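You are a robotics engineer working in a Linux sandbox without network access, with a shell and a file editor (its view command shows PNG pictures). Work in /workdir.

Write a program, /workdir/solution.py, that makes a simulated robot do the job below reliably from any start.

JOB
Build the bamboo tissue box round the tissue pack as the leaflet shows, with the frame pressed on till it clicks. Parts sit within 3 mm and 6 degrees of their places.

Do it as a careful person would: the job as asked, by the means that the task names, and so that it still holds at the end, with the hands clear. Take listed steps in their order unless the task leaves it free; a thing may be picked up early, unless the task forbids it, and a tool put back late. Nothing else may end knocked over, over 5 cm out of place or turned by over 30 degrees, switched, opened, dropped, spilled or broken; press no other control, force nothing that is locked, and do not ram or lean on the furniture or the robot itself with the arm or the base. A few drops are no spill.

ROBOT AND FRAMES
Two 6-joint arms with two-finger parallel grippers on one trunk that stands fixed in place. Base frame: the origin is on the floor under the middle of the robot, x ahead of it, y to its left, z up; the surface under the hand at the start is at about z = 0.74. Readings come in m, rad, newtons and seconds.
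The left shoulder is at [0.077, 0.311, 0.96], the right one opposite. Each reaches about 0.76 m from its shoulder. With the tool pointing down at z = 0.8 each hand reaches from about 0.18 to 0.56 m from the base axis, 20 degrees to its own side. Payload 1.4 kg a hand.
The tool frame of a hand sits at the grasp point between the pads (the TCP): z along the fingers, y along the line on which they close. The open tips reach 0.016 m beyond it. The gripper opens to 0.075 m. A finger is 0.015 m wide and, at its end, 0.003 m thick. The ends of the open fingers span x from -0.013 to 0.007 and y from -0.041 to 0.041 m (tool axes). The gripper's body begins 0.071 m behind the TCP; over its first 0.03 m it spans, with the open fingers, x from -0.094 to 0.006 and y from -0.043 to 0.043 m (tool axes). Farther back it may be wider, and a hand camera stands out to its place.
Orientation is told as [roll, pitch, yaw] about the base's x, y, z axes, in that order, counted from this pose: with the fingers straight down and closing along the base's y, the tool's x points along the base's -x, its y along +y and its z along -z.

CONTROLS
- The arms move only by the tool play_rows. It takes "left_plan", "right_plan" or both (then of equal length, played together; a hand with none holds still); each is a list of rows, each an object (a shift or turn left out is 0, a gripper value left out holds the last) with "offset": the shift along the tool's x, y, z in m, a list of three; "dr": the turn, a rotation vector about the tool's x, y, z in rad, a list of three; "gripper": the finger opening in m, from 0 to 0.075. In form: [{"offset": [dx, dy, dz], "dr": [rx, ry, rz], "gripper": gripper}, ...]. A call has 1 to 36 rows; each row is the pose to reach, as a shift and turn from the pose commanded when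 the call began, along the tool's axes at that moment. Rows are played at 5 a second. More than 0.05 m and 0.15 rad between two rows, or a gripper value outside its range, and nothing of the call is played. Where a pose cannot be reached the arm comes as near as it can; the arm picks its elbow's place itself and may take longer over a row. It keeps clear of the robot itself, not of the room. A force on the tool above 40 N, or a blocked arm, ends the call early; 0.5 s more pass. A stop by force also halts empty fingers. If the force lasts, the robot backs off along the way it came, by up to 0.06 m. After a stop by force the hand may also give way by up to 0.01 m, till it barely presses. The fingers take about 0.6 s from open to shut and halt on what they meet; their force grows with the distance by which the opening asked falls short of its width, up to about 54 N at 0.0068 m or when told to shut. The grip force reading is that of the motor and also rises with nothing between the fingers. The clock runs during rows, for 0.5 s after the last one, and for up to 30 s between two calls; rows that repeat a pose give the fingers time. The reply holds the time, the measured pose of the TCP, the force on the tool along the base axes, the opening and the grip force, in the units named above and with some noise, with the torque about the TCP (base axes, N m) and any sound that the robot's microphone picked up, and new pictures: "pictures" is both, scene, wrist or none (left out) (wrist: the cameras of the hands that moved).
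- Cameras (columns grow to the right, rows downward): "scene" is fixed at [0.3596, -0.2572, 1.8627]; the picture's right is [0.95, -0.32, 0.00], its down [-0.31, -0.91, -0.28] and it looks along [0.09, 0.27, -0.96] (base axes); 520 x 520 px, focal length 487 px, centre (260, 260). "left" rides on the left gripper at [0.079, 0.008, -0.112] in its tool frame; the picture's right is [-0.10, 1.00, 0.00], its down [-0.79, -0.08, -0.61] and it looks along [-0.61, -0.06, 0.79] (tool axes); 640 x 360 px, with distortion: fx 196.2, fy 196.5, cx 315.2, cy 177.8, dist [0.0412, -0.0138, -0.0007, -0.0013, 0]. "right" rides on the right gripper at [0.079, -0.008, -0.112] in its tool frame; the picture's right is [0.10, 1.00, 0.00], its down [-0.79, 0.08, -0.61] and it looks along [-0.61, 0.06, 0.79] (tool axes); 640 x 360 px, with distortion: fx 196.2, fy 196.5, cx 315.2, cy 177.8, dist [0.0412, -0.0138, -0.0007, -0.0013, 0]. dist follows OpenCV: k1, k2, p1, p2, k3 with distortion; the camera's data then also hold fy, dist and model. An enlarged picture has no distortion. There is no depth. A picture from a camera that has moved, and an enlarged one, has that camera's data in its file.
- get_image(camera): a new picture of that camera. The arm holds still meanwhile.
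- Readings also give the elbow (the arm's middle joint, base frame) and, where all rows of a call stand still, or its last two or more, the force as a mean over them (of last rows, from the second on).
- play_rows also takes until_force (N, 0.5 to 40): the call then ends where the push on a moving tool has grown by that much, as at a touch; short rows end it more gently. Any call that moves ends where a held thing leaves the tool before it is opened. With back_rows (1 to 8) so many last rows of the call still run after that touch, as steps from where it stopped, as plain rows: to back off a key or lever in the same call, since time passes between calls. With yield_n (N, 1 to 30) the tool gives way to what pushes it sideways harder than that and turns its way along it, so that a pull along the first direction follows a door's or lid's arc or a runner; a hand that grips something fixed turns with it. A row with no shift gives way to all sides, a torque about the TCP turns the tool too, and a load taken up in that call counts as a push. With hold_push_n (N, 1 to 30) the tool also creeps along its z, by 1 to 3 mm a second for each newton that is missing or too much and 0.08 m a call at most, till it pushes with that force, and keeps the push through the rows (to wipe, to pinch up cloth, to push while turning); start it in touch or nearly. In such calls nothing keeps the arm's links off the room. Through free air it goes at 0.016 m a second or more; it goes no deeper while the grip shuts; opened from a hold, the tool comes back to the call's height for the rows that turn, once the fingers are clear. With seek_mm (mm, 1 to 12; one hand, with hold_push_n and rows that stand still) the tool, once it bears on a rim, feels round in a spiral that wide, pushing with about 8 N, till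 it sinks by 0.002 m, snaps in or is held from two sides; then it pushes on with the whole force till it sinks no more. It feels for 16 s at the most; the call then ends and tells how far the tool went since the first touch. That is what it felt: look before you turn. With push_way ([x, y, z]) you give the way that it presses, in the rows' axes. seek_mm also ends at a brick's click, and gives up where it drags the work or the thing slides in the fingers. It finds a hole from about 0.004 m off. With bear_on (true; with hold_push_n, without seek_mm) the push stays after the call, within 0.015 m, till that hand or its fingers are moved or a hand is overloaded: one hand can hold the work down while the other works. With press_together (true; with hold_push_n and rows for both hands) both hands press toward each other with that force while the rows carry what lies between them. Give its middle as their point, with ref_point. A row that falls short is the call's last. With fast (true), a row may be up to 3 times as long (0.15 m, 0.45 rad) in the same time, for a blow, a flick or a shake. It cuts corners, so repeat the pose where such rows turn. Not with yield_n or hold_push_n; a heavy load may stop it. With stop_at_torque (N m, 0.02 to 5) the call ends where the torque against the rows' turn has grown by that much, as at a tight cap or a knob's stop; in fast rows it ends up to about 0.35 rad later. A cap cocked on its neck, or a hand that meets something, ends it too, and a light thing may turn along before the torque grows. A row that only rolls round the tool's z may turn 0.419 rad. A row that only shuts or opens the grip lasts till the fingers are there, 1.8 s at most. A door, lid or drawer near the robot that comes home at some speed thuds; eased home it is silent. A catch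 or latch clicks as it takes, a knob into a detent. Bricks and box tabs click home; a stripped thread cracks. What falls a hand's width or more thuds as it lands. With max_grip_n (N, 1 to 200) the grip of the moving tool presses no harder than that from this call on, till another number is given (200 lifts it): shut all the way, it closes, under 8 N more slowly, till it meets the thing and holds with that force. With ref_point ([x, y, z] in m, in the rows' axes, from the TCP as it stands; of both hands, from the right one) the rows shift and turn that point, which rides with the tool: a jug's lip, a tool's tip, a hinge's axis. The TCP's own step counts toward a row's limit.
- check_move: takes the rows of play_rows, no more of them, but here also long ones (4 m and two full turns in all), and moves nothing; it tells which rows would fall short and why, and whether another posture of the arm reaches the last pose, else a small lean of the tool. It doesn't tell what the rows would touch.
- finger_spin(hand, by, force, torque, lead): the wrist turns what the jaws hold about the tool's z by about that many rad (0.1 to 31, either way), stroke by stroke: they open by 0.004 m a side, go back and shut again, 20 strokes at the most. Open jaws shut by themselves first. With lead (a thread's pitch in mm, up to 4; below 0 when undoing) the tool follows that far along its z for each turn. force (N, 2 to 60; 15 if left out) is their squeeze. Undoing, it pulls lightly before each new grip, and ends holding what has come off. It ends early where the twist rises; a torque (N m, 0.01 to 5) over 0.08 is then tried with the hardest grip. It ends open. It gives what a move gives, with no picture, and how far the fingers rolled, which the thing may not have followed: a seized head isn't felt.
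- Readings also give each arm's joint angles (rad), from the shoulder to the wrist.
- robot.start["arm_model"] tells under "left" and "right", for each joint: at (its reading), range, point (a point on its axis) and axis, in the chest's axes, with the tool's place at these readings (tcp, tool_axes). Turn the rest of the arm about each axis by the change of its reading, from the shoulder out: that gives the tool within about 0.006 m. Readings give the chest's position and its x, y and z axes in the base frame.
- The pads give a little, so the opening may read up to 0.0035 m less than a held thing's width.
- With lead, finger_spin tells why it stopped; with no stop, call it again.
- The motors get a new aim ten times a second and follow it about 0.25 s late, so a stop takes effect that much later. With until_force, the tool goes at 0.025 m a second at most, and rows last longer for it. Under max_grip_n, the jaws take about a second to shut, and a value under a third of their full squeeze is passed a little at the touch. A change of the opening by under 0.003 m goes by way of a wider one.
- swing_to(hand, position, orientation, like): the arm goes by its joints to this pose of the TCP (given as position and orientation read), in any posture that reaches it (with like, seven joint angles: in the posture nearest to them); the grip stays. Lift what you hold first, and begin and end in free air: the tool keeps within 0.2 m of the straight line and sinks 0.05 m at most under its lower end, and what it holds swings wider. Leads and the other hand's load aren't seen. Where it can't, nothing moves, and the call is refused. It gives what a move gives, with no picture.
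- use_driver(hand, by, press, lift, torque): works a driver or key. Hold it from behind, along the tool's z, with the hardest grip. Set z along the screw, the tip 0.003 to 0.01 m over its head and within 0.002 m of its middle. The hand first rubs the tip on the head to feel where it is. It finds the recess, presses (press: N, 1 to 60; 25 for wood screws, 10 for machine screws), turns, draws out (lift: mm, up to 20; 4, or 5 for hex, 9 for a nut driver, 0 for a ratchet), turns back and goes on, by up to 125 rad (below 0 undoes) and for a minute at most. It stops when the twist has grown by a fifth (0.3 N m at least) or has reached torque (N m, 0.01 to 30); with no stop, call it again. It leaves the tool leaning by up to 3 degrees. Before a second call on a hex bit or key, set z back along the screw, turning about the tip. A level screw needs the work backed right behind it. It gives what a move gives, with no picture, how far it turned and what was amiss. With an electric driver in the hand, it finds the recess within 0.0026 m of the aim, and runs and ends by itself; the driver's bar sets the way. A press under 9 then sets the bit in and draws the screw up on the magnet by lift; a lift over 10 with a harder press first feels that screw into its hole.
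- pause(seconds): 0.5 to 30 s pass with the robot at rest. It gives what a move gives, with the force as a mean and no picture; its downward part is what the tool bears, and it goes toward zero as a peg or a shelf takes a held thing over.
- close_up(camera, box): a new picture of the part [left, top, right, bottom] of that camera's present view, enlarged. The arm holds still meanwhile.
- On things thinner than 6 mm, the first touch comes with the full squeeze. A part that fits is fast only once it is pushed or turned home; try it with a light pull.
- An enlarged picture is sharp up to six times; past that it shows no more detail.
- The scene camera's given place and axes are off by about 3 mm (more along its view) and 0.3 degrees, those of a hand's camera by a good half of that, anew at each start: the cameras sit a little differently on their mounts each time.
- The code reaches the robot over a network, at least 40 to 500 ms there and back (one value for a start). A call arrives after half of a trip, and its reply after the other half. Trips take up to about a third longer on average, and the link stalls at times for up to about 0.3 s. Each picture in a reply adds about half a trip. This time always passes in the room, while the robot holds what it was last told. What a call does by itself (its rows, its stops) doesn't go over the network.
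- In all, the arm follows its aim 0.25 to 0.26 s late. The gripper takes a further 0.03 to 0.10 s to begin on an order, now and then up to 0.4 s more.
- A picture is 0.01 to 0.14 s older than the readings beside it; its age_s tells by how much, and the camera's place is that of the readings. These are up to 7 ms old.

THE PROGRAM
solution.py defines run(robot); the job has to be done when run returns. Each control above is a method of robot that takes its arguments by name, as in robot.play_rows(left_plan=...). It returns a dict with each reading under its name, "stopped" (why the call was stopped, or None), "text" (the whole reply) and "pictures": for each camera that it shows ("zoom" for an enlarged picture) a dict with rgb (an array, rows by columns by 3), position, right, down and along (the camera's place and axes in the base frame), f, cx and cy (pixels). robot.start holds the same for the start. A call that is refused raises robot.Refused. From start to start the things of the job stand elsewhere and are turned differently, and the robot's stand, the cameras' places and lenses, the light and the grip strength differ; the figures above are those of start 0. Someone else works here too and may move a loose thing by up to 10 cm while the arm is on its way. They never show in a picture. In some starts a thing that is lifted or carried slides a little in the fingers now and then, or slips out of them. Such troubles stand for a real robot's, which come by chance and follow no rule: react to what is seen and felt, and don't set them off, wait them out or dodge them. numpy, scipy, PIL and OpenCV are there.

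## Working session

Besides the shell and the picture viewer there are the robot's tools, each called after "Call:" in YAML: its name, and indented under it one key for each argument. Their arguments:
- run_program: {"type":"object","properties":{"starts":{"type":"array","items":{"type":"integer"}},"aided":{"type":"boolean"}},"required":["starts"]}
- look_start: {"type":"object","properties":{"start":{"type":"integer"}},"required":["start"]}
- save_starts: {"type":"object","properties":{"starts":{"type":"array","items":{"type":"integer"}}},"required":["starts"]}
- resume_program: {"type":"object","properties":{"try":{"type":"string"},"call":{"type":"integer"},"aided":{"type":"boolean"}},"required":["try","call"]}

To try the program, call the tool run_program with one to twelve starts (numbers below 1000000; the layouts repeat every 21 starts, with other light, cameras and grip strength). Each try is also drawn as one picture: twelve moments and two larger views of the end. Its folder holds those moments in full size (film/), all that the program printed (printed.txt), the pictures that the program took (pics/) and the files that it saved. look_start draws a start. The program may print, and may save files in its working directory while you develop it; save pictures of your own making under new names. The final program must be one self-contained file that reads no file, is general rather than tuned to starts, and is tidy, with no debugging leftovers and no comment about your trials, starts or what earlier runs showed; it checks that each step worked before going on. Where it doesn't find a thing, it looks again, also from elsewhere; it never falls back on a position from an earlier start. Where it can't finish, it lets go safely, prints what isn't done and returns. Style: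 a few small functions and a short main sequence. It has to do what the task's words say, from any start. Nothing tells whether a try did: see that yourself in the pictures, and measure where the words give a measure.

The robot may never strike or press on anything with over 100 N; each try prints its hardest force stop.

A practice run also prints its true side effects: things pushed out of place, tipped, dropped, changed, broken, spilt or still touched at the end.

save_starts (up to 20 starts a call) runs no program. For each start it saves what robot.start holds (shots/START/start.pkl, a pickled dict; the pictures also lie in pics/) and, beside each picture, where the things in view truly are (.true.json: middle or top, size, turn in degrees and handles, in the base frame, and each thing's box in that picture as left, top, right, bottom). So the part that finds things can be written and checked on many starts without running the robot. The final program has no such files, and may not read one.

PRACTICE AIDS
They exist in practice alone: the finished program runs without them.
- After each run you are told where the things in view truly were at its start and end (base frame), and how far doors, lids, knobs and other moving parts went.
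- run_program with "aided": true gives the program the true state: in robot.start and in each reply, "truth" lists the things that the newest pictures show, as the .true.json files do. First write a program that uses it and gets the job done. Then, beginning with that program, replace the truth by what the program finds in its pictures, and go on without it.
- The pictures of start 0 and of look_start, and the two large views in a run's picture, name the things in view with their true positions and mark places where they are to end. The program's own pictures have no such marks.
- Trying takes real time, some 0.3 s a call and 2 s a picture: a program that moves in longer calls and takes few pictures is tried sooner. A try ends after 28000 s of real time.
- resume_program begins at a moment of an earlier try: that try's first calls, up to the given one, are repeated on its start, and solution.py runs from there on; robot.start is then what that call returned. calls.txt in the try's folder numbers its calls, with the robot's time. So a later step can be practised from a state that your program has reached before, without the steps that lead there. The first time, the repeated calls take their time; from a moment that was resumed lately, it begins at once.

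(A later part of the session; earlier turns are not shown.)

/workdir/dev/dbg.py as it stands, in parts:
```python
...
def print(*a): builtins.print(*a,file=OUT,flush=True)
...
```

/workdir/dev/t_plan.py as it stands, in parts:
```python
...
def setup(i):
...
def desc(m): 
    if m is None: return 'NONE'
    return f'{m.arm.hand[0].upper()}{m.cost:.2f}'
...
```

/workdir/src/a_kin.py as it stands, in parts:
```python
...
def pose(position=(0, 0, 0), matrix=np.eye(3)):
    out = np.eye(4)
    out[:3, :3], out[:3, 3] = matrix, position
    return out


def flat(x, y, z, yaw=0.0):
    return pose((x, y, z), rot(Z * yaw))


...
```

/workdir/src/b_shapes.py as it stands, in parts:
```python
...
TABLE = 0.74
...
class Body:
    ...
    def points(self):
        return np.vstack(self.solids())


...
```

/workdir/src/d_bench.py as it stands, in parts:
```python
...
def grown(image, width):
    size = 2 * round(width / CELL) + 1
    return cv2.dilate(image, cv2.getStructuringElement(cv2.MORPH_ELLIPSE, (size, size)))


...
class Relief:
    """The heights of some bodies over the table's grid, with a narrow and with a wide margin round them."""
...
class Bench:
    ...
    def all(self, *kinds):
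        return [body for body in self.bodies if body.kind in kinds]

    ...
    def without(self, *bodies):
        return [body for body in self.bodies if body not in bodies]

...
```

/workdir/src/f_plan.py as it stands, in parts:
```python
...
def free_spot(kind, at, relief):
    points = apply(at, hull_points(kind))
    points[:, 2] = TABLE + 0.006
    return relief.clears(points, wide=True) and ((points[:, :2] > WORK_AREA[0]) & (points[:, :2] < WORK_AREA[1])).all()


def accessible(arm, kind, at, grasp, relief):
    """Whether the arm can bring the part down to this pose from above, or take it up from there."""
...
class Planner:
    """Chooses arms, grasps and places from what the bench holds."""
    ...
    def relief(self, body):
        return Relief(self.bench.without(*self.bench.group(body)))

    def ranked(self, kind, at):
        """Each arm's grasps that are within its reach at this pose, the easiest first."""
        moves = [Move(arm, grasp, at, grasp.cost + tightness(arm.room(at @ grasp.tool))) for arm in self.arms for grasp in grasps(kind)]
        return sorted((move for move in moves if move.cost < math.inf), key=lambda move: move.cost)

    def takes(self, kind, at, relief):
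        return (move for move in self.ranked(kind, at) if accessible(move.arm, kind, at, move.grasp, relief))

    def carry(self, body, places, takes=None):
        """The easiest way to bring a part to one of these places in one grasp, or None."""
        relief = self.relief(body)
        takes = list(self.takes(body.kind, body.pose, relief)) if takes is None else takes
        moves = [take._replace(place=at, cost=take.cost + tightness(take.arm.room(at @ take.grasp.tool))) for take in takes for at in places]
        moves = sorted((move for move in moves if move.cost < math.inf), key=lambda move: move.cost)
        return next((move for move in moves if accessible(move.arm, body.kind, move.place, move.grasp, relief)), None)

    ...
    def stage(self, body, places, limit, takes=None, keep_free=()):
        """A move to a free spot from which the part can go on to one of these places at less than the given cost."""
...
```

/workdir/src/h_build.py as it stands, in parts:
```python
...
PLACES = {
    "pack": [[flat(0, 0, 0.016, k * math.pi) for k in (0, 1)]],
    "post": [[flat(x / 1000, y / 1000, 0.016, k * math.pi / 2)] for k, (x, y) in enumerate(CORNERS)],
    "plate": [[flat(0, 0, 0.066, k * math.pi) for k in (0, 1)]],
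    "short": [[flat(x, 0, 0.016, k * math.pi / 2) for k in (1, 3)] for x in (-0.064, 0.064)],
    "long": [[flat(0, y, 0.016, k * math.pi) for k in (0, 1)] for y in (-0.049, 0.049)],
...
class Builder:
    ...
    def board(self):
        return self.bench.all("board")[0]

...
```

View /workdir/pics/m.png

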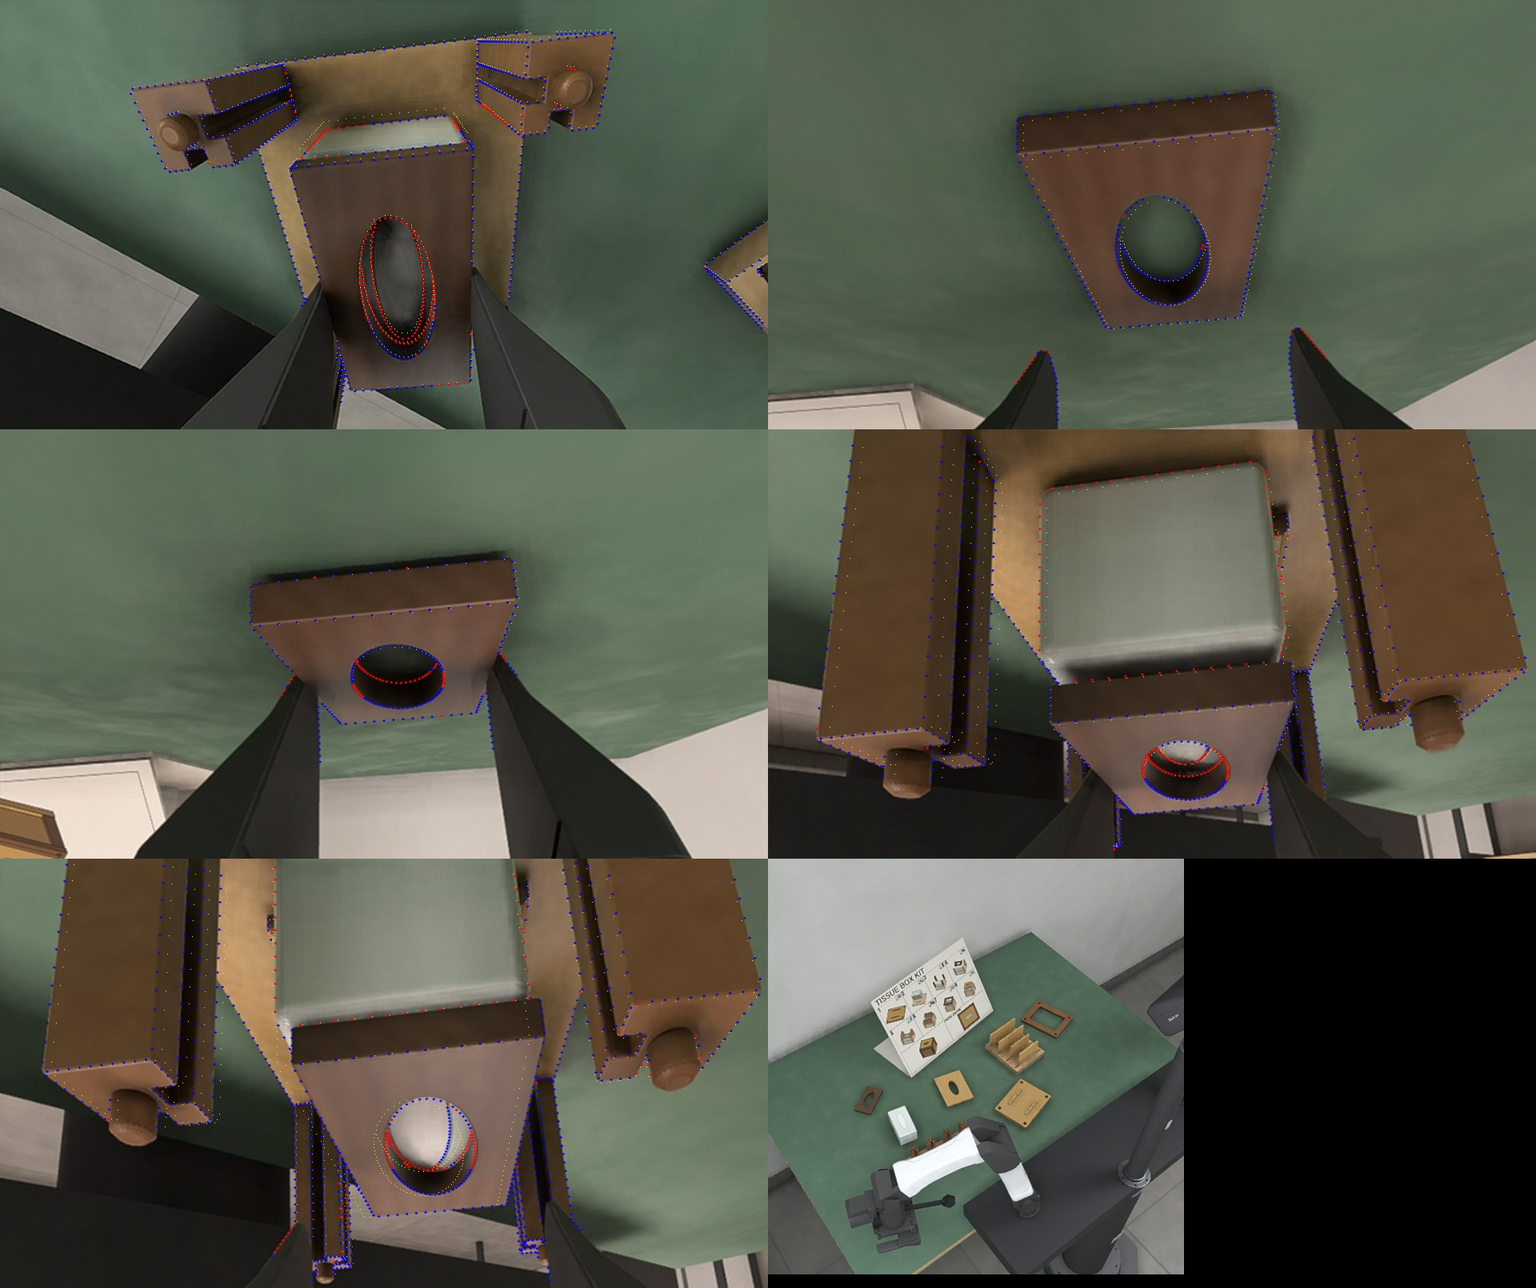

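```bash
cd /workdir && cat > dev/t_lid.py <<'E'
__name__='x'
exec(open('dev/t_plan.py').read())
for i in range(20):
    c=json.load(open(f'shots/{i}/pics/000_scene.json')); print(i,np.round(c['position'],2),c['f'],end=' | ')
print()
b,arms=setup(18); P=Planner(b,arms); board=b.all('board')[0]; board.pose=flat(.3,0,TABLE,math.pi/4)
for k in ('pack','post','plate','short','long','frame'):
    for x,pl in zip(b.all(k),PLACES[k]): x.pose=board.pose@pl[0]; x.base=board
lid=b.all('lid')[0]; places=[board.pose@p for p in PLACES['lid'][0]]
rel=P.relief(lid); takes=list(P.takes('lid',lid.pose,rel)); print([desc(m) for m in takes])
print('finals',[desc(m) for at in places for m in P.ranked('lid',at) if accessible(m.arm,'lid',at,m.grasp,rel)][:10], [desc(m) for m in P.ranked('lid',places[0])][:10])
print(desc(P.carry(lid,places)),desc(P.stage(lid,places,1.4)))
E
export OMP_NUM_THREADS=1 OPENBLAS_NUM_THREADS=1; python3 dev/t_lid.py; sed -n '/===== lid/,/TROUBLE/p' runs/015_start18/out.txt | head -14| sed 's/  */ /g' | cut -c1-260
```

```text
0 [ 0.36 -0.26  1.86] 486.9 | 1 [ 0.36 -0.02  1.9 ] 519.0 | 2 [0.42 0.22 1.85] 538.0 | 3 [0.33 0.14 1.9 ] 415.0 | 4 [ 0.29 -0.    1.94] 532.2 | 5 [0.32 0.22 1.83] 415.4 | 6 [ 0.23 -0.03  2.25] 661.4 | 7 [0.23 0.23 1.83] 521.6 | 8 [ 0.37 -0.31  1.87] 479.3 | 9 [0.27 0.2  1.9 ] 459.2 | 10 [0.27 0.23 1.88] 584.6 | 11 [-0.37  0.8   2.29] 714.3 | 12 [0.22 0.15 1.86] 530.5 | 13 [ 0.27 -0.2   1.93] 493.7 | 14 [ 0.29 -0.12  1.85] 459.8 | 15 [0.33 0.15 1.85] 502.0 | 16 [0.21 0.19 2.19] 524.0 | 17 [ 0.29 -0.18  1.91] 486.3 | 18 [0.27 0.3  1.84] 528.4 | 19 [0.3  0.03 1.87] 507.3 | 
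['L0.99', 'L0.99', 'L1.14', 'L1.14', 'L1.26']
finals ['L0.00', 'L0.00', 'L0.00', 'L0.00', 'R0.00', 'R0.00', 'L0.04', 'L0.04', 'L0.04', 'L0.04'] ['L0.00', 'L0.00', 'L0.00', 'L0.00', 'R0.00', 'R0.00', 'L0.04', 'L0.04', 'L0.04', 'L0.04']
L0.99 L0.99
===== lid
PLAN lid None None
PULL left [ 4.66 17.39 0. ] 0.55
 #415 t810.4 play_ r n28 [0.1548, -0.5779, 0.9521] F [1.1, -2.4, 0.9] gap 0.0001 38.4 
 #416 t817.7 play_ l n30 [0.6183, 0.0837, 0.9097] F [5.9, -2.9, 0.1] gap 0.0 38.2 
 look094 l tool [-2.9 0.8 -1.2 0.3 0.4 -0.1] | lid 0.98/137 [ 0.9 -0.1 -0. -0. 0. -0.1]
 #419 t822.1 play_ l n9 [0.6446, 0.0753, 0.8016] F [5.4, -2.4, -1.8] gap 0.0 38.2 
 look095 l tool [-3.6 0.3 -1. -0.1 -0.4 0.2] | lid 0.93/185 [ 2.7 -0.2 -0. -0. 0. 0.4]
 #422 t825.0 play_ l n1 [0.6448, 0.0775, 0.8037] F [7.6, -2.4, 0.3] gap 0.0 38.6 
 #423 t827.6 play_ l n7 {'until_force': 12} [0.6516, 0.075, 0.776] F [-9.4, 3.4, -4.9] gap 0.0 38.4 ["stopped in row 7 (left hand): the force on the tool changed by as much as was asked; the commanded pose now lies on the row's line, as far along as the tool g
TROUBLE the fingers met something above the lid
===== lid
PLAN lid None None
PULL left [ 4.66 17.39 0. ] 0.55
```

```bash
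cd /workdir && cat > dev/t_site.py <<'E'
__name__='x'
exec(open('dev/t_plan.py').read())
grid=sorted(itertools.product(np.arange(.29,.42,.01),np.arange(-.14,.141,.01)),key=lambda p:math.hypot(p[0]-.3,p[1]))
for i in range(20):
    b,arms=setup(i); board=b.all('board')[0]; s=f'{i} '
    for m in (.01,.02,.03,.045):
        r=Relief(b.without(board)); r.wide=grown(r.wide,m)
        p=next(((round(float(x),2),round(float(y),2),k) for x,y in grid for k in (45,135) if free_spot('board',flat(x,y,TABLE,math.radians(k)),r)),None); s+=f' {p}'
    near=sorted(b.without(board),key=lambda x:norm(x.points()[:,:2]-(.3,0),axis=1).min())[0]
    print(s,near.kind,near.pose[:2,3],'board',board.pose[:2,3])
E
export OMP_NUM_THREADS=1 OPENBLAS_NUM_THREADS=1; python3 dev/t_site.py; grep -h -o '"stopped in row[^"]*"' runs/015_start18/out.txt | sed 's/row [0-9]*/row N/' | sort | uniq -c | cut -c1-420
```

```text
0  (0.3, 0.0, 45) (0.3, 0.0, 45) (0.3, 0.0, 45) (0.3, 0.0, 45) rack [ 0.522 -0.179] board [0.537 0.045]
1  (0.3, 0.0, 45) (0.3, 0.0, 45) (0.3, 0.0, 45) (0.3, 0.0, 45) stand [0.461 0.211] board [ 0.604 -0.033]
2  (0.3, 0.0, 45) (0.3, 0.0, 45) (0.3, 0.0, 45) (0.3, 0.0, 45) stand [0.55  0.194] board [ 0.474 -0.057]
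3  (0.3, 0.0, 45) (0.3, 0.0, 45) (0.3, 0.0, 45) (0.3, 0.0, 45) stand [0.397 0.268] board [0.401 0.035]
4  (0.3, 0.0, 45) (0.3, 0.0, 45) (0.3, 0.0, 45) (0.3, 0.0, 45) rack [ 0.615 -0.112] board [0.432 0.122]
5  (0.3, 0.0, 45) (0.3, 0.0, 45) (0.3, 0.0, 45) (0.3, 0.0, 45) rack [ 0.577 -0.107] board [0.478 0.133]
6  (0.3, 0.0, 45) (0.3, 0.0, 45) (0.3, 0.0, 45) (0.3, 0.0, 135) stand [0.425 0.19 ] board [ 0.368 -0.034]
7  (0.3, 0.0, 45) (0.3, 0.0, 45) (0.3, 0.0, 45) (0.3, 0.0, 45) rack [ 0.516 -0.215] board [0.396 0.004]
8  (0.29, 0.1, 45) (0.29, -0.12, 135) (0.29, 0.13, 45) None plate [ 0.374 -0.01 ] board [0.734 0.1  ]
9  (0.3, 0.0, 45) (0.3, 0.0, 45) (0.3, 0.0, 45) (0.3, 0.0, 45) rack [ 0.532 -0.151] board [0.519 0.055]
10  (0.3, 0.0, 45) (0.3, 0.0, 45) (0.3, 0.0, 45) (0.3, 0.0, 45) rack [ 0.515 -0.095] board [0.36  0.062]
11  (0.3, 0.0, 45) (0.3, 0.0, 45) (0.3, 0.0, 45) (0.3, 0.0, 45) rack [ 0.564 -0.078] board [0.372 0.042]
12  (0.3, 0.0, 45) (0.3, 0.0, 45) (0.3, 0.0, 45) (0.3, 0.0, 45) rack [ 0.551 -0.196] board [ 0.322 -0.024]
13  (0.3, 0.0, 45) (0.3, 0.0, 45) (0.3, 0.0, 45) (0.3, 0.0, 45) rack [ 0.498 -0.254] board [ 0.468 -0.092]
14  (0.3, 0.0, 45) (0.3, 0.0, 45) (0.3, 0.0, 45) (0.3, 0.0, 45) pack [0.422 0.159] board [ 0.385 -0.03 ]
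15  (0.37, -0.08, 45) (0.37, -0.09, 45) (0.39, -0.09, 45) None plate [0.278 0.019] board [ 0.478 -0.103]
16  (0.3, 0.0, 45) (0.3, 0.0, 45) (0.3, 0.0, 45) (0.3, 0.0, 45) rack [ 0.526 -0.081] board [0.581 0.128]
17  (0.3, 0.0, 45) (0.3, 0.0, 45) (0.3, 0.0, 45) (0.3, 0.0, 45) stand [0.429 0.276] board [ 0.619 -0.023]
18  (0.3, 0.0, 45) (0.3, 0.0, 45) (0.3, 0.0, 45) (0.3, 0.0, 45) rack [ 0.515 -0.095] board [0.46  0.102]
19  (0.3, 0.0, 45) (0.3, 0.0, 45) (0.3, 0.0, 45) (0.3, 0.0, 45) rack [ 0.533 -0.082] board [0.613 0.123]
      2 "stopped in row N (left hand): the force on the tool changed by as much as was asked; the commanded pose now lies on the row's line, as far along as the tool got"
```

```bash
cd /workdir && grep -h grooves runs/01[2-5]*/out.txt | python3 -c "
import sys,re
v=[sorted(map(float,re.findall(r'[0-9.]+',l)))[::-1] for l in sys.stdin]
print(len(v)); print(sorted((round(a[0]-a[1],2),a[0]) for a in v))"; grep -h -E "^search|^still" runs/015*/out.txt | awk '{k=$1" "$2; v=($1=="search")?$4:$3; a[k]=a[k]" "v} END{for(k in a) print k,a[k]}' | sort | cut -c1-200;  grep -h -E "^  look" runs/015*/out.txt | grep -o -E "(board|post|short|long|pack|plate|lid|frame|rack|stand) [01]\.[0-9]+" | awk '{a[$1]=a[$1]" "$2} END{for(k in a) print k,a[k]}' | python3 -c "
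import sys,numpy as np
for l in sys.stdin:
    k,*v=l.split(); v=np.sort(np.array(v,float)); print(k,len(v),v[:12],np.median(v))"
```

```text
36
[(0.03, 0.9), (0.03, 0.91), (0.03, 0.91), (0.03, 0.93), (0.03, 0.95), (0.04, 0.91), (0.04, 0.91), (0.04, 0.92), (0.04, 0.93), (0.05, 0.9), (0.05, 0.91), (0.05, 0.93), (0.05, 0.93), (0.05, 0.93), (0.05, 0.93), (0.05, 0.95), (0.05, 0.95), (0.06, 0.89), (0.06, 0.9), (0.06, 0.93), (0.06, 0.93), (0.06, 0.93), (0.06, 0.93), (0.06, 0.94), (0.07, 0.86), (0.07, 0.9), (0.07, 0.91), (0.07, 0.93), (0.08, 0.85), (0.08, 0.85), (0.08, 0.87), (0.08, 0.87), (0.08, 0.87), (0.08, 0.91), (0.09, 0.87), (0.09, 0.91)]
search board  0.93 0.76 0.78 0.91 0.99
search frame  0.9 0.99 0.98 0.99 0.96
search lid  0.87 0.96 0.89 0.93 0.9 0.93 0.97 0.91 0.92 0.91
search pack  0.97 0.84 0.96 0.88 0.96
search plate  0.97 0.98 0.98 0.96 0.96 0.97
search rack  0.99 0.97 0.99 0.97 0.98
search stand  0.94 0.4 0.08 0.93 0.89 0.87
still board  0.91 0.91 0.91 0.91 0.91 0.84 0.82 0.82 0.84 0.85 0.91 0.95 0.96 0.95 0.96 0.96
still frame  0.96 0.96 0.96 0.96 0.96 0.96
still lid  0.94 0.95 0.94 0.95 0.95 0.94 0.93 0.94 0.93 0.93 0.94 0.93 0.93 0.92 0.93 0.93
still plate  0.11
still rack  0.87 0.87 0.87 0.87 0.87 0.97 0.97 0.97 0.97 0.97 0.92 0.96 0.96 0.96 0.96 0.96
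still stand  0.97 0.97 0.97 0.97 0.97 0.91 0.91 0.91 0.91 0.91 0.97 0.97 0.97 0.97 0.97 0.97
stand 27 [0.85 0.93 0.93 0.94 0.95 0.95 0.95 0.95 0.96 0.96 0.97 0.97] 0.97
board 173 [0.45 0.49 0.49 0.56 0.58 0.58 0.61 0.66 0.69 0.7  0.7  0.71] 0.9
lid 199 [0.31 0.35 0.35 0.36 0.36 0.44 0.68 0.7  0.83 0.84 0.85 0.86] 0.95
plate 40 [0.01 0.47 0.49 0.49 0.5  0.5  0.51 0.59 0.6  0.63 0.64 0.66] 0.765
long 35 [0.64 0.69 0.75 0.76 0.76 0.76 0.78 0.78 0.79 0.79 0.82 0.82] 0.86
short 30 [0.78 0.79 0.8  0.81 0.83 0.84 0.84 0.86 0.88 0.88 0.88 0.88] 0.895
pack 40 [0.45 0.46 0.64 0.64 0.67 0.73 0.77 0.77 0.8  0.83 0.83 0.85] 0.935
frame 31 [0.83 0.88 0.89 0.91 0.92 0.92 0.93 0.93 0.94 0.94 0.94 0.94] 0.95
post 80 [0.86 0.86 0.87 0.88 0.88 0.88 0.88 0.89 0.89 0.89 0.89 0.89] 0.92
rack 26 [0.81 0.82 0.9  0.9  0.9  0.91 0.93 0.93 0.93 0.95 0.95 0.95] 0.96
```

```bash
cd /workdir && cat build.sh && wc -l src/*.py dev/*.py && cat src/a_kin.py src/b_shapes.py
```

```text
#!/bin/bash
# usage: build.sh [experiment]
cd /workdir; cat src/[a-y]_*.py ${1:-src/z_run.py} dev/dbg.py > solution.py; python3 -m py_compile solution.py
   114 src/a_kin.py
   204 src/b_shapes.py
   236 src/c_vision.py
   205 src/d_bench.py
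   272 src/e_arm.py
   166 src/f_plan.py
   152 src/g_steps.py
   106 src/h_build.py
     8 dev/b1.py
     5 dev/b2.py
     5 dev/b3.py
    37 dev/cal1.py
    35 dev/cal2.py
    18 dev/cal3.py
    29 dev/cal4.py
     6 dev/cal5.py
    29 dev/cal6.py
    18 dev/col.py
    47 dev/dbg.py
    60 dev/dims.py
    29 dev/e1.py
    23 dev/e10.py
    30 dev/e2.py
    22 dev/e3.py
    33 dev/e4.py
    11 dev/e5.py
    28 dev/e6.py
    16 dev/e7.py
    16 dev/e8.py
    26 dev/e9.py
    15 dev/fing.py
    13 dev/fing2.py
    23 dev/fing3.py
    53 dev/fing4.py
    19 dev/gripgeo.py
    29 dev/lib.py
    24 dev/reach.py
    28 dev/rec.py
    30 dev/rec2.py
    11 dev/replay.py
     7 dev/t_arm.py
     7 dev/t_fit.py
    15 dev/t_kin.py
    12 dev/t_lean.py
    12 dev/t_lid.py
    31 dev/t_plan.py
    10 dev/t_site.py
    16 dev/t_surv.py
    10 dev/tab.py
  2351 total
import functools
import itertools
import math
from collections import namedtuple

import cv2
import numpy as np
from numpy.linalg import inv, norm
from scipy.spatial import ConvexHull
from scipy.spatial.transform import Rotation

# ---------------------------------------------------------------- poses

X, Y, Z = np.eye(3)
DOWN = np.diag([-1.0, 1.0, -1.0])


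def rot(vector):
    return cv2.Rodrigues(np.asarray(vector, float))[0]


def rotvec(matrix):
    return Rotation.from_matrix(matrix[:3, :3]).as_rotvec()


def pose(position=(0, 0, 0), matrix=np.eye(3)):
    out = np.eye(4)
    out[:3, :3], out[:3, 3] = matrix, position
    return out


def flat(x, y, z, yaw=0.0):
    return pose((x, y, z), rot(Z * yaw))


def apply(t, points):
    return np.asarray(points, float) @ t[:3, :3].T + t[:3, 3]


def shifted(t, vector):
    return pose(t[:3, 3] + vector, t[:3, :3])


def gap_between(t, other):
    """The shift and the turn, along the base's axes, that take the other pose to this one."""
    return np.r_[t[:3, 3] - other[:3, 3], rotvec(t[:3, :3] @ other[:3, :3].T)]


def nudged(t, twist):
    return pose(t[:3, 3] + twist[:3], rot(twist[3:]) @ t[:3, :3])


def between(start, end, pace, turn=0.12):
    """Evenly spaced poses after the start, up to the end."""
    twist = gap_between(end, start)
    count = max(1, math.ceil(norm(twist[:3]) / pace), math.ceil(norm(twist[3:]) / turn))
    return [nudged(start, twist * (k + 1) / count) for k in range(count)]


def yaw_of(t):
    return math.atan2(t[1, 0], t[0, 0])


def wrap(angle, period=2 * math.pi):
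    return (angle + period / 2) % period - period / 2


# ---------------------------------------------------------------- arm kinematics

SIDE = {"left": 1.0, "right": -1.0}
SHOULDER = {hand: np.array([0.06, 0.3 * side, 0.96]) for hand, side in SIDE.items()}
UPPER, FORE, FORE_BEND = 0.264, math.hypot(0.245, 0.06), math.atan2(0.06, 0.245)
WRIST, HAND, HAND_OFFSET = 0.074, 0.1663, 0.044
Q_LOW = np.array([-2.583, -1.536, 0.035, -1.536, 0.035, -2.059])
Q_HIGH = np.array([3.019, 2.059, 3.054, 1.536, 3.107, 2.059])


def chain(hand, q):
    """Tool pose, and a point and the axis of each of the six joints."""
    s = SIDE[hand]
    point, frame, points, axes = SHOULDER[hand], np.eye(3), [], []
    steps = ((-s * Z, 0, (0.02, 0, 0)), (Y, 0, (0, 0, UPPER)), (Y, 1, (0.245, 0, 0.06)),
             (Y, 1, (0, 0, -WRIST)), (s * X, 1, (0, 0, 0)), (s * Z, 0, (-HAND_OFFSET, 0, -HAND)))
    for angle, (axis, square, link) in zip(q, steps):
        points.append(point)
        axes.append(frame @ axis)
        frame = frame @ rot(axis * (angle - square * math.pi / 2))
        point = point + frame @ link
    return pose(point, frame @ DOWN), np.array(points), np.array(axes)


def forward(hand, q):
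    return chain(hand, q)[0]


def inverse(hand, tool):
    """Joint angles for a tool pose, and by how much the arm is then short of its full stretch."""
    s = SIDE[hand]
    wrist = tool[:3, 3] - HAND_OFFSET * tool[:3, 0] - HAND * tool[:3, 2] - SHOULDER[hand]
    heading = math.atan2(wrist[1], wrist[0])
    c, n = math.cos(heading), math.sin(heading)
    local = np.array([[c, n, 0], [-n, c, 0], [0, 0, 1]]) @ tool[:3, :3]
    pitch = math.atan2(-local[0, 2], -local[2, 2])
    lean = math.asin(min(1.0, max(-1.0, local[1, 2])))
    roll = yaw_of(rot(-X * lean) @ rot(-Y * pitch) @ local @ DOWN)
    out = math.hypot(wrist[0], wrist[1]) - 0.02 + WRIST * math.sin(pitch)
    up = wrist[2] + WRIST * math.cos(pitch)
    span = math.hypot(out, up)
    cosine = (span ** 2 - UPPER ** 2 - FORE ** 2) / (2 * UPPER * FORE)
    bend = math.acos(min(1.0, max(-1.0, cosine)))
    q2 = math.atan2(out, up) - math.atan2(FORE * math.sin(bend), UPPER + FORE * math.cos(bend))
    q3 = bend + FORE_BEND
    q = np.array([-s * heading, q2, q3, wrap(pitch - q2 - q3 + math.pi), s * lean + math.pi / 2, s * roll])
    return q, UPPER + FORE - span


# ---------------------------------------------------------------- shapes of the kit (drawn in mm)

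TABLE = 0.74
GREEN, WOOD, WHITE, GREY, BEYOND = range(5)


def rectangle(length, width, x=0.0, y=0.0):
    return np.array([(1, -1), (1, 1), (-1, 1), (-1, -1)]) * (length / 2, width / 2) + (x, y)


def oval(length, width, x=0.0, y=0.0, sides=24):
    angles = np.arange(sides) * 2 * math.pi / sides
    return np.c_[np.cos(angles) * length / 2 + x, np.sin(angles) * width / 2 + y]


class Shape:
    """Points along the edges of a part, for finding it, and convex solids, for what it hides or hits."""

    def __init__(self, colour=WOOD):
        self.colour, self.solids, self.corners = colour, [], []
        self.edges = np.zeros((0, 14))

    def edge(self, start, end, face, other, smooth=False):
        start, end = np.array(start) / 1000, np.array(end) / 1000
        length = norm(end - start)
        count = max(1, round(length / (0.002 if length < 0.03 else 0.004)))
        points = start + np.outer((np.arange(count) + 0.5) / count, end - start)
        rest = np.r_[(end - start) / length, face, other, length / count, smooth]
        self.edges = np.vstack([self.edges, np.c_[points, np.tile(rest, (count, 1))]])
        return self

    def prism(self, outline, low, high, hole=False, top=True, foot=True, upright=True):
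        after = np.roll(outline, -1, axis=0)
        along = after - outline
        normals = np.c_[along[:, 1], -along[:, 0], np.zeros(len(along))] / norm(along, axis=1)[:, None]
        normals = -normals if hole else normals
        for a, b, normal, before in zip(outline, after, normals, np.roll(normals, 1, axis=0)):
            if top:
                self.edge((*a, high), (*b, high), normal, Z)
            if foot:
                self.edge((*a, low), (*b, low), normal, normal if hole else -Z)
            if upright and not hole:
                self.edge((*a, low), (*a, high), normal, before, smooth=normal @ before > 0.8)
        return self

    def hull(self, points):
        points = np.array(points) / 1000
        self.solids.append(np.unique(ConvexHull(points).equations.round(6), axis=0))
        self.corners.append(points)
        return self

    def solid(self, outline, low, high):
        return self.hull([(*p, z) for p in outline for z in (low, high)])

    def block(self, outline, low, high, **edges):
        return self.prism(outline, low, high, **edges).solid(outline, low, high)

    def ring(self, outer, inner, low, high):
        """Solids round an opening, both outlines having the same number of corners."""
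        for k in range(len(outer)):
            self.solid([outer[k - 1], outer[k], inner[k], inner[k - 1]], low, high)
        return self


CORNERS = np.array([(-64, -49), (64, -49), (64, 49), (-64, 49)])
STAND_PLACES, RACK_PLACES = (-82.5, -27.5, 27.5, 82.5), (-63, -21, 21, 63)


def make_board():
    shape = Shape().block(rectangle(150, 120), 0, 16)
    for x, y in CORNERS:
        shape.prism(rectangle(10.7, 10.7, x, y), 6, 16, hole=True, foot=False)
    for y in (-33, 33):
        shape.block(rectangle(70, 6, 0, y), 16, 22, foot=False)
    return shape


def make_post():
    """Origin under the shoulder; the grooves face +x and +y."""
    outline = np.array([(-10, -10), (10, -10), (10, -2.7), (5, -2.7), (5, 2.7), (10, 2.7), (10, 10), (2.7, 10),
                        (2.7, 5), (-2.7, 5), (-2.7, 10), (-10, 10)])
    shape = Shape().prism(outline, 0, 75, foot=False, upright=False).block(rectangle(20, 20), 0, 75, top=False)
    for side in (-2.7, 2.7):
        shape.edge((10, side, 0), (10, side, 75), X, X).edge((side, 10, 0), (side, 10, 75), Y, Y)
    shape.block(rectangle(10, 10), -10, 0, top=False)
    return shape.prism(oval(8, 8, sides=12), 75, 81, foot=False, top=False).solid(oval(8, 8, sides=6), 75, 83)


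def make_stand():
    shape = Shape().block(rectangle(220, 50), 0, 18)
    for x in STAND_PLACES:
        shape.prism(rectangle(10.6, 10.6, x), 8, 18, hole=True, foot=False)
    return shape


def make_rack():
    shape = Shape().block(rectangle(132, 160), 0, 20)
    for y in RACK_PLACES:
        shape.prism(rectangle(122, 5.6, 0, y), 6, 20, hole=True, foot=False)
    return shape


def make_slotted(length, width, low, high, slot):
    shape = Shape().prism(rectangle(length, width), low, high).prism(oval(*slot), 0, high, hole=True)
    outer = np.array([(1, 0), (1, 1), (0, 1), (-1, 1), (-1, 0), (-1, -1), (0, -1), (1, -1)]) * (length / 2, width / 2)
    return shape.ring(outer, oval(*slot, sides=8) * 1.05, low, high)


def make_pack():
    """It is rounded and green along its foot, so only its white silhouette and the oval on top are looked for."""
    def rounded(length, width):
        return np.array([corner - np.sign(corner) * cut for k, corner in enumerate(rectangle(length, width))
                         for cut in ((2, 0), (0, 2))[::(-1) ** k]])
    shape, waist, top = Shape(WHITE), rounded(104, 58), rounded(100, 54)
    along = np.roll(waist, -1, axis=0) - waist
    normals = np.c_[along[:, 1], -along[:, 0], np.zeros(8)] / norm(along, axis=1)[:, None]
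    for k in range(8):
        (a, b), (c, d), normal = waist[[k - 1, k]], top[[k - 1, k]], normals[k - 1]
        shape.edge((*c, 50), (*d, 50), Z, normal + Z, True).edge((*a, 48), (*b, 48), normal, normal + Z, True)
        shape.edge((*b, 2), (*b, 48), normal, normals[k], True)
        if abs(normal[0]) > 0.9:
            shape.edge((*a, 2), (*b, 2), normal, -Z, True)
    shape.prism(oval(62.4, 20.9), 50, 50, hole=True, foot=False)
    return shape.hull([(*p, z) for outline, z in ((top, 0), (waist, 2), (waist, 48), (top, 50)) for p in outline])


def make_frame():
    outer, inner = rectangle(150, 120), rectangle(108, 78)
    shape = Shape().prism(outer, 0, 12).prism(inner, 0, 12, hole=True).ring(outer, inner, 0, 12)
    for x, y in CORNERS:
        shape.prism(oval(9.7, 9.7, x, y, 12), 0, 12, hole=True, foot=False)
    return shape


SHAPES = {
    "board": make_board(), "post": make_post(), "stand": make_stand(), "rack": make_rack(), "frame": make_frame(),
    "short": Shape().block(rectangle(87, 4), 0, 74), "long": Shape().block(rectangle(117, 4), 0, 74),
    "pack": make_pack(),
    "plate": make_slotted(100, 56, 0, 10, (64, 28)), "lid": make_slotted(122, 92, 6, 14, (64, 28)),
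}


TIP = 0.0156
FINGER = ((14.2, -5, 2.8), (-4, -20.6, 6), (-12, -31, 9), (-36, -62, 21), (-47, -96, 25), (-75, -96, 25))


def make_finger(side):
    """From the finger's sections: how far along the tool, where its back edge lies, and how thick it is."""
    shape = Shape(GREY)
    for pair in zip(FINGER, FINGER[1:]):
        shape.hull([(x, side * y, z) for z, back, thick in pair for x in (6.5, back) for y in (0, thick)])
    (tip, back, thick), (root, wide, thicker) = FINGER[:2]
    rim = np.array([(wide, 0, root), (back, 0, tip), (6.5, 0, tip), (6.5, thick, tip), (6.5, thicker, root)]) * (1, side, 1)
    for start, end in zip(rim, rim[1:]):
        shape.edge(start, end, X, -Z)
    return shape


FINGERS = {side: make_finger(side) for side in (-1, 1)}
PALM = Shape(GREY).solid(rectangle(104, 88, -44), -88, -56).solid(oval(60, 60, -44, sides=8), -200, -88)


class Body:
    """A part at a pose; its base is the part that it stands in or on."""

    def __init__(self, kind, at, base=None, shape=None):
        self.kind, self.pose, self.base, self.shape = kind, at, base, shape or SHAPES[kind]

    def solids(self):
        return [apply(self.pose, corners) for corners in self.shape.corners]

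    def points(self):
        return np.vstack(self.solids())


def gripper(tool, gap):
    fingers = [Body("finger", tool @ pose(Y * side * gap / 2), shape=FINGERS[side]) for side in (-1, 1)]
    return fingers + [Body("palm", tool, shape=PALM)]


def lattice(low, high, spacing):
    """Points on the faces of a box."""
    axes = [np.linspace(a, b, math.ceil((b - a) / spacing) + 1) for a, b in zip(low, high)]
    points = np.array(list(itertools.product(*axes)))
    return points[((points == low) | (points == high)).any(axis=1)] / 1000


def make_blade():
    heights, backs, thicknesses = np.array(FINGER[::-1]).T
    levels = (TIP * 1000, 8, 2, -4, -10, -16, -23, -30, -36, -42, -47, -58)
    return np.vstack([lattice((np.interp(z, heights, backs), 0, z), (6.5, np.interp(z, heights, thicknesses), z), 8) for z in levels])


BLADE = make_blade()
HOUSING = np.vstack([lattice((-95, -43, -110), (7, 43, -68), 15), lattice((-74, -30, -190), (-14, 30, -125), 15),
                     lattice((-5, -10, -128), (74, 10, -116), 15), lattice((74, -20, -132), (98, 20, -108), 15)])
LINK = 0.04 * np.array([(0, 0, -1)] + [(0.8 * math.cos(a), 0.8 * math.sin(a), -0.6) for a in np.arange(8) * math.pi / 4])


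def blades(gap):
    """Points on the two fingers, in the tool's frame."""
    return np.vstack([(BLADE + Y * gap / 2) * (1, side, 1) for side in (-1, 1)])
```

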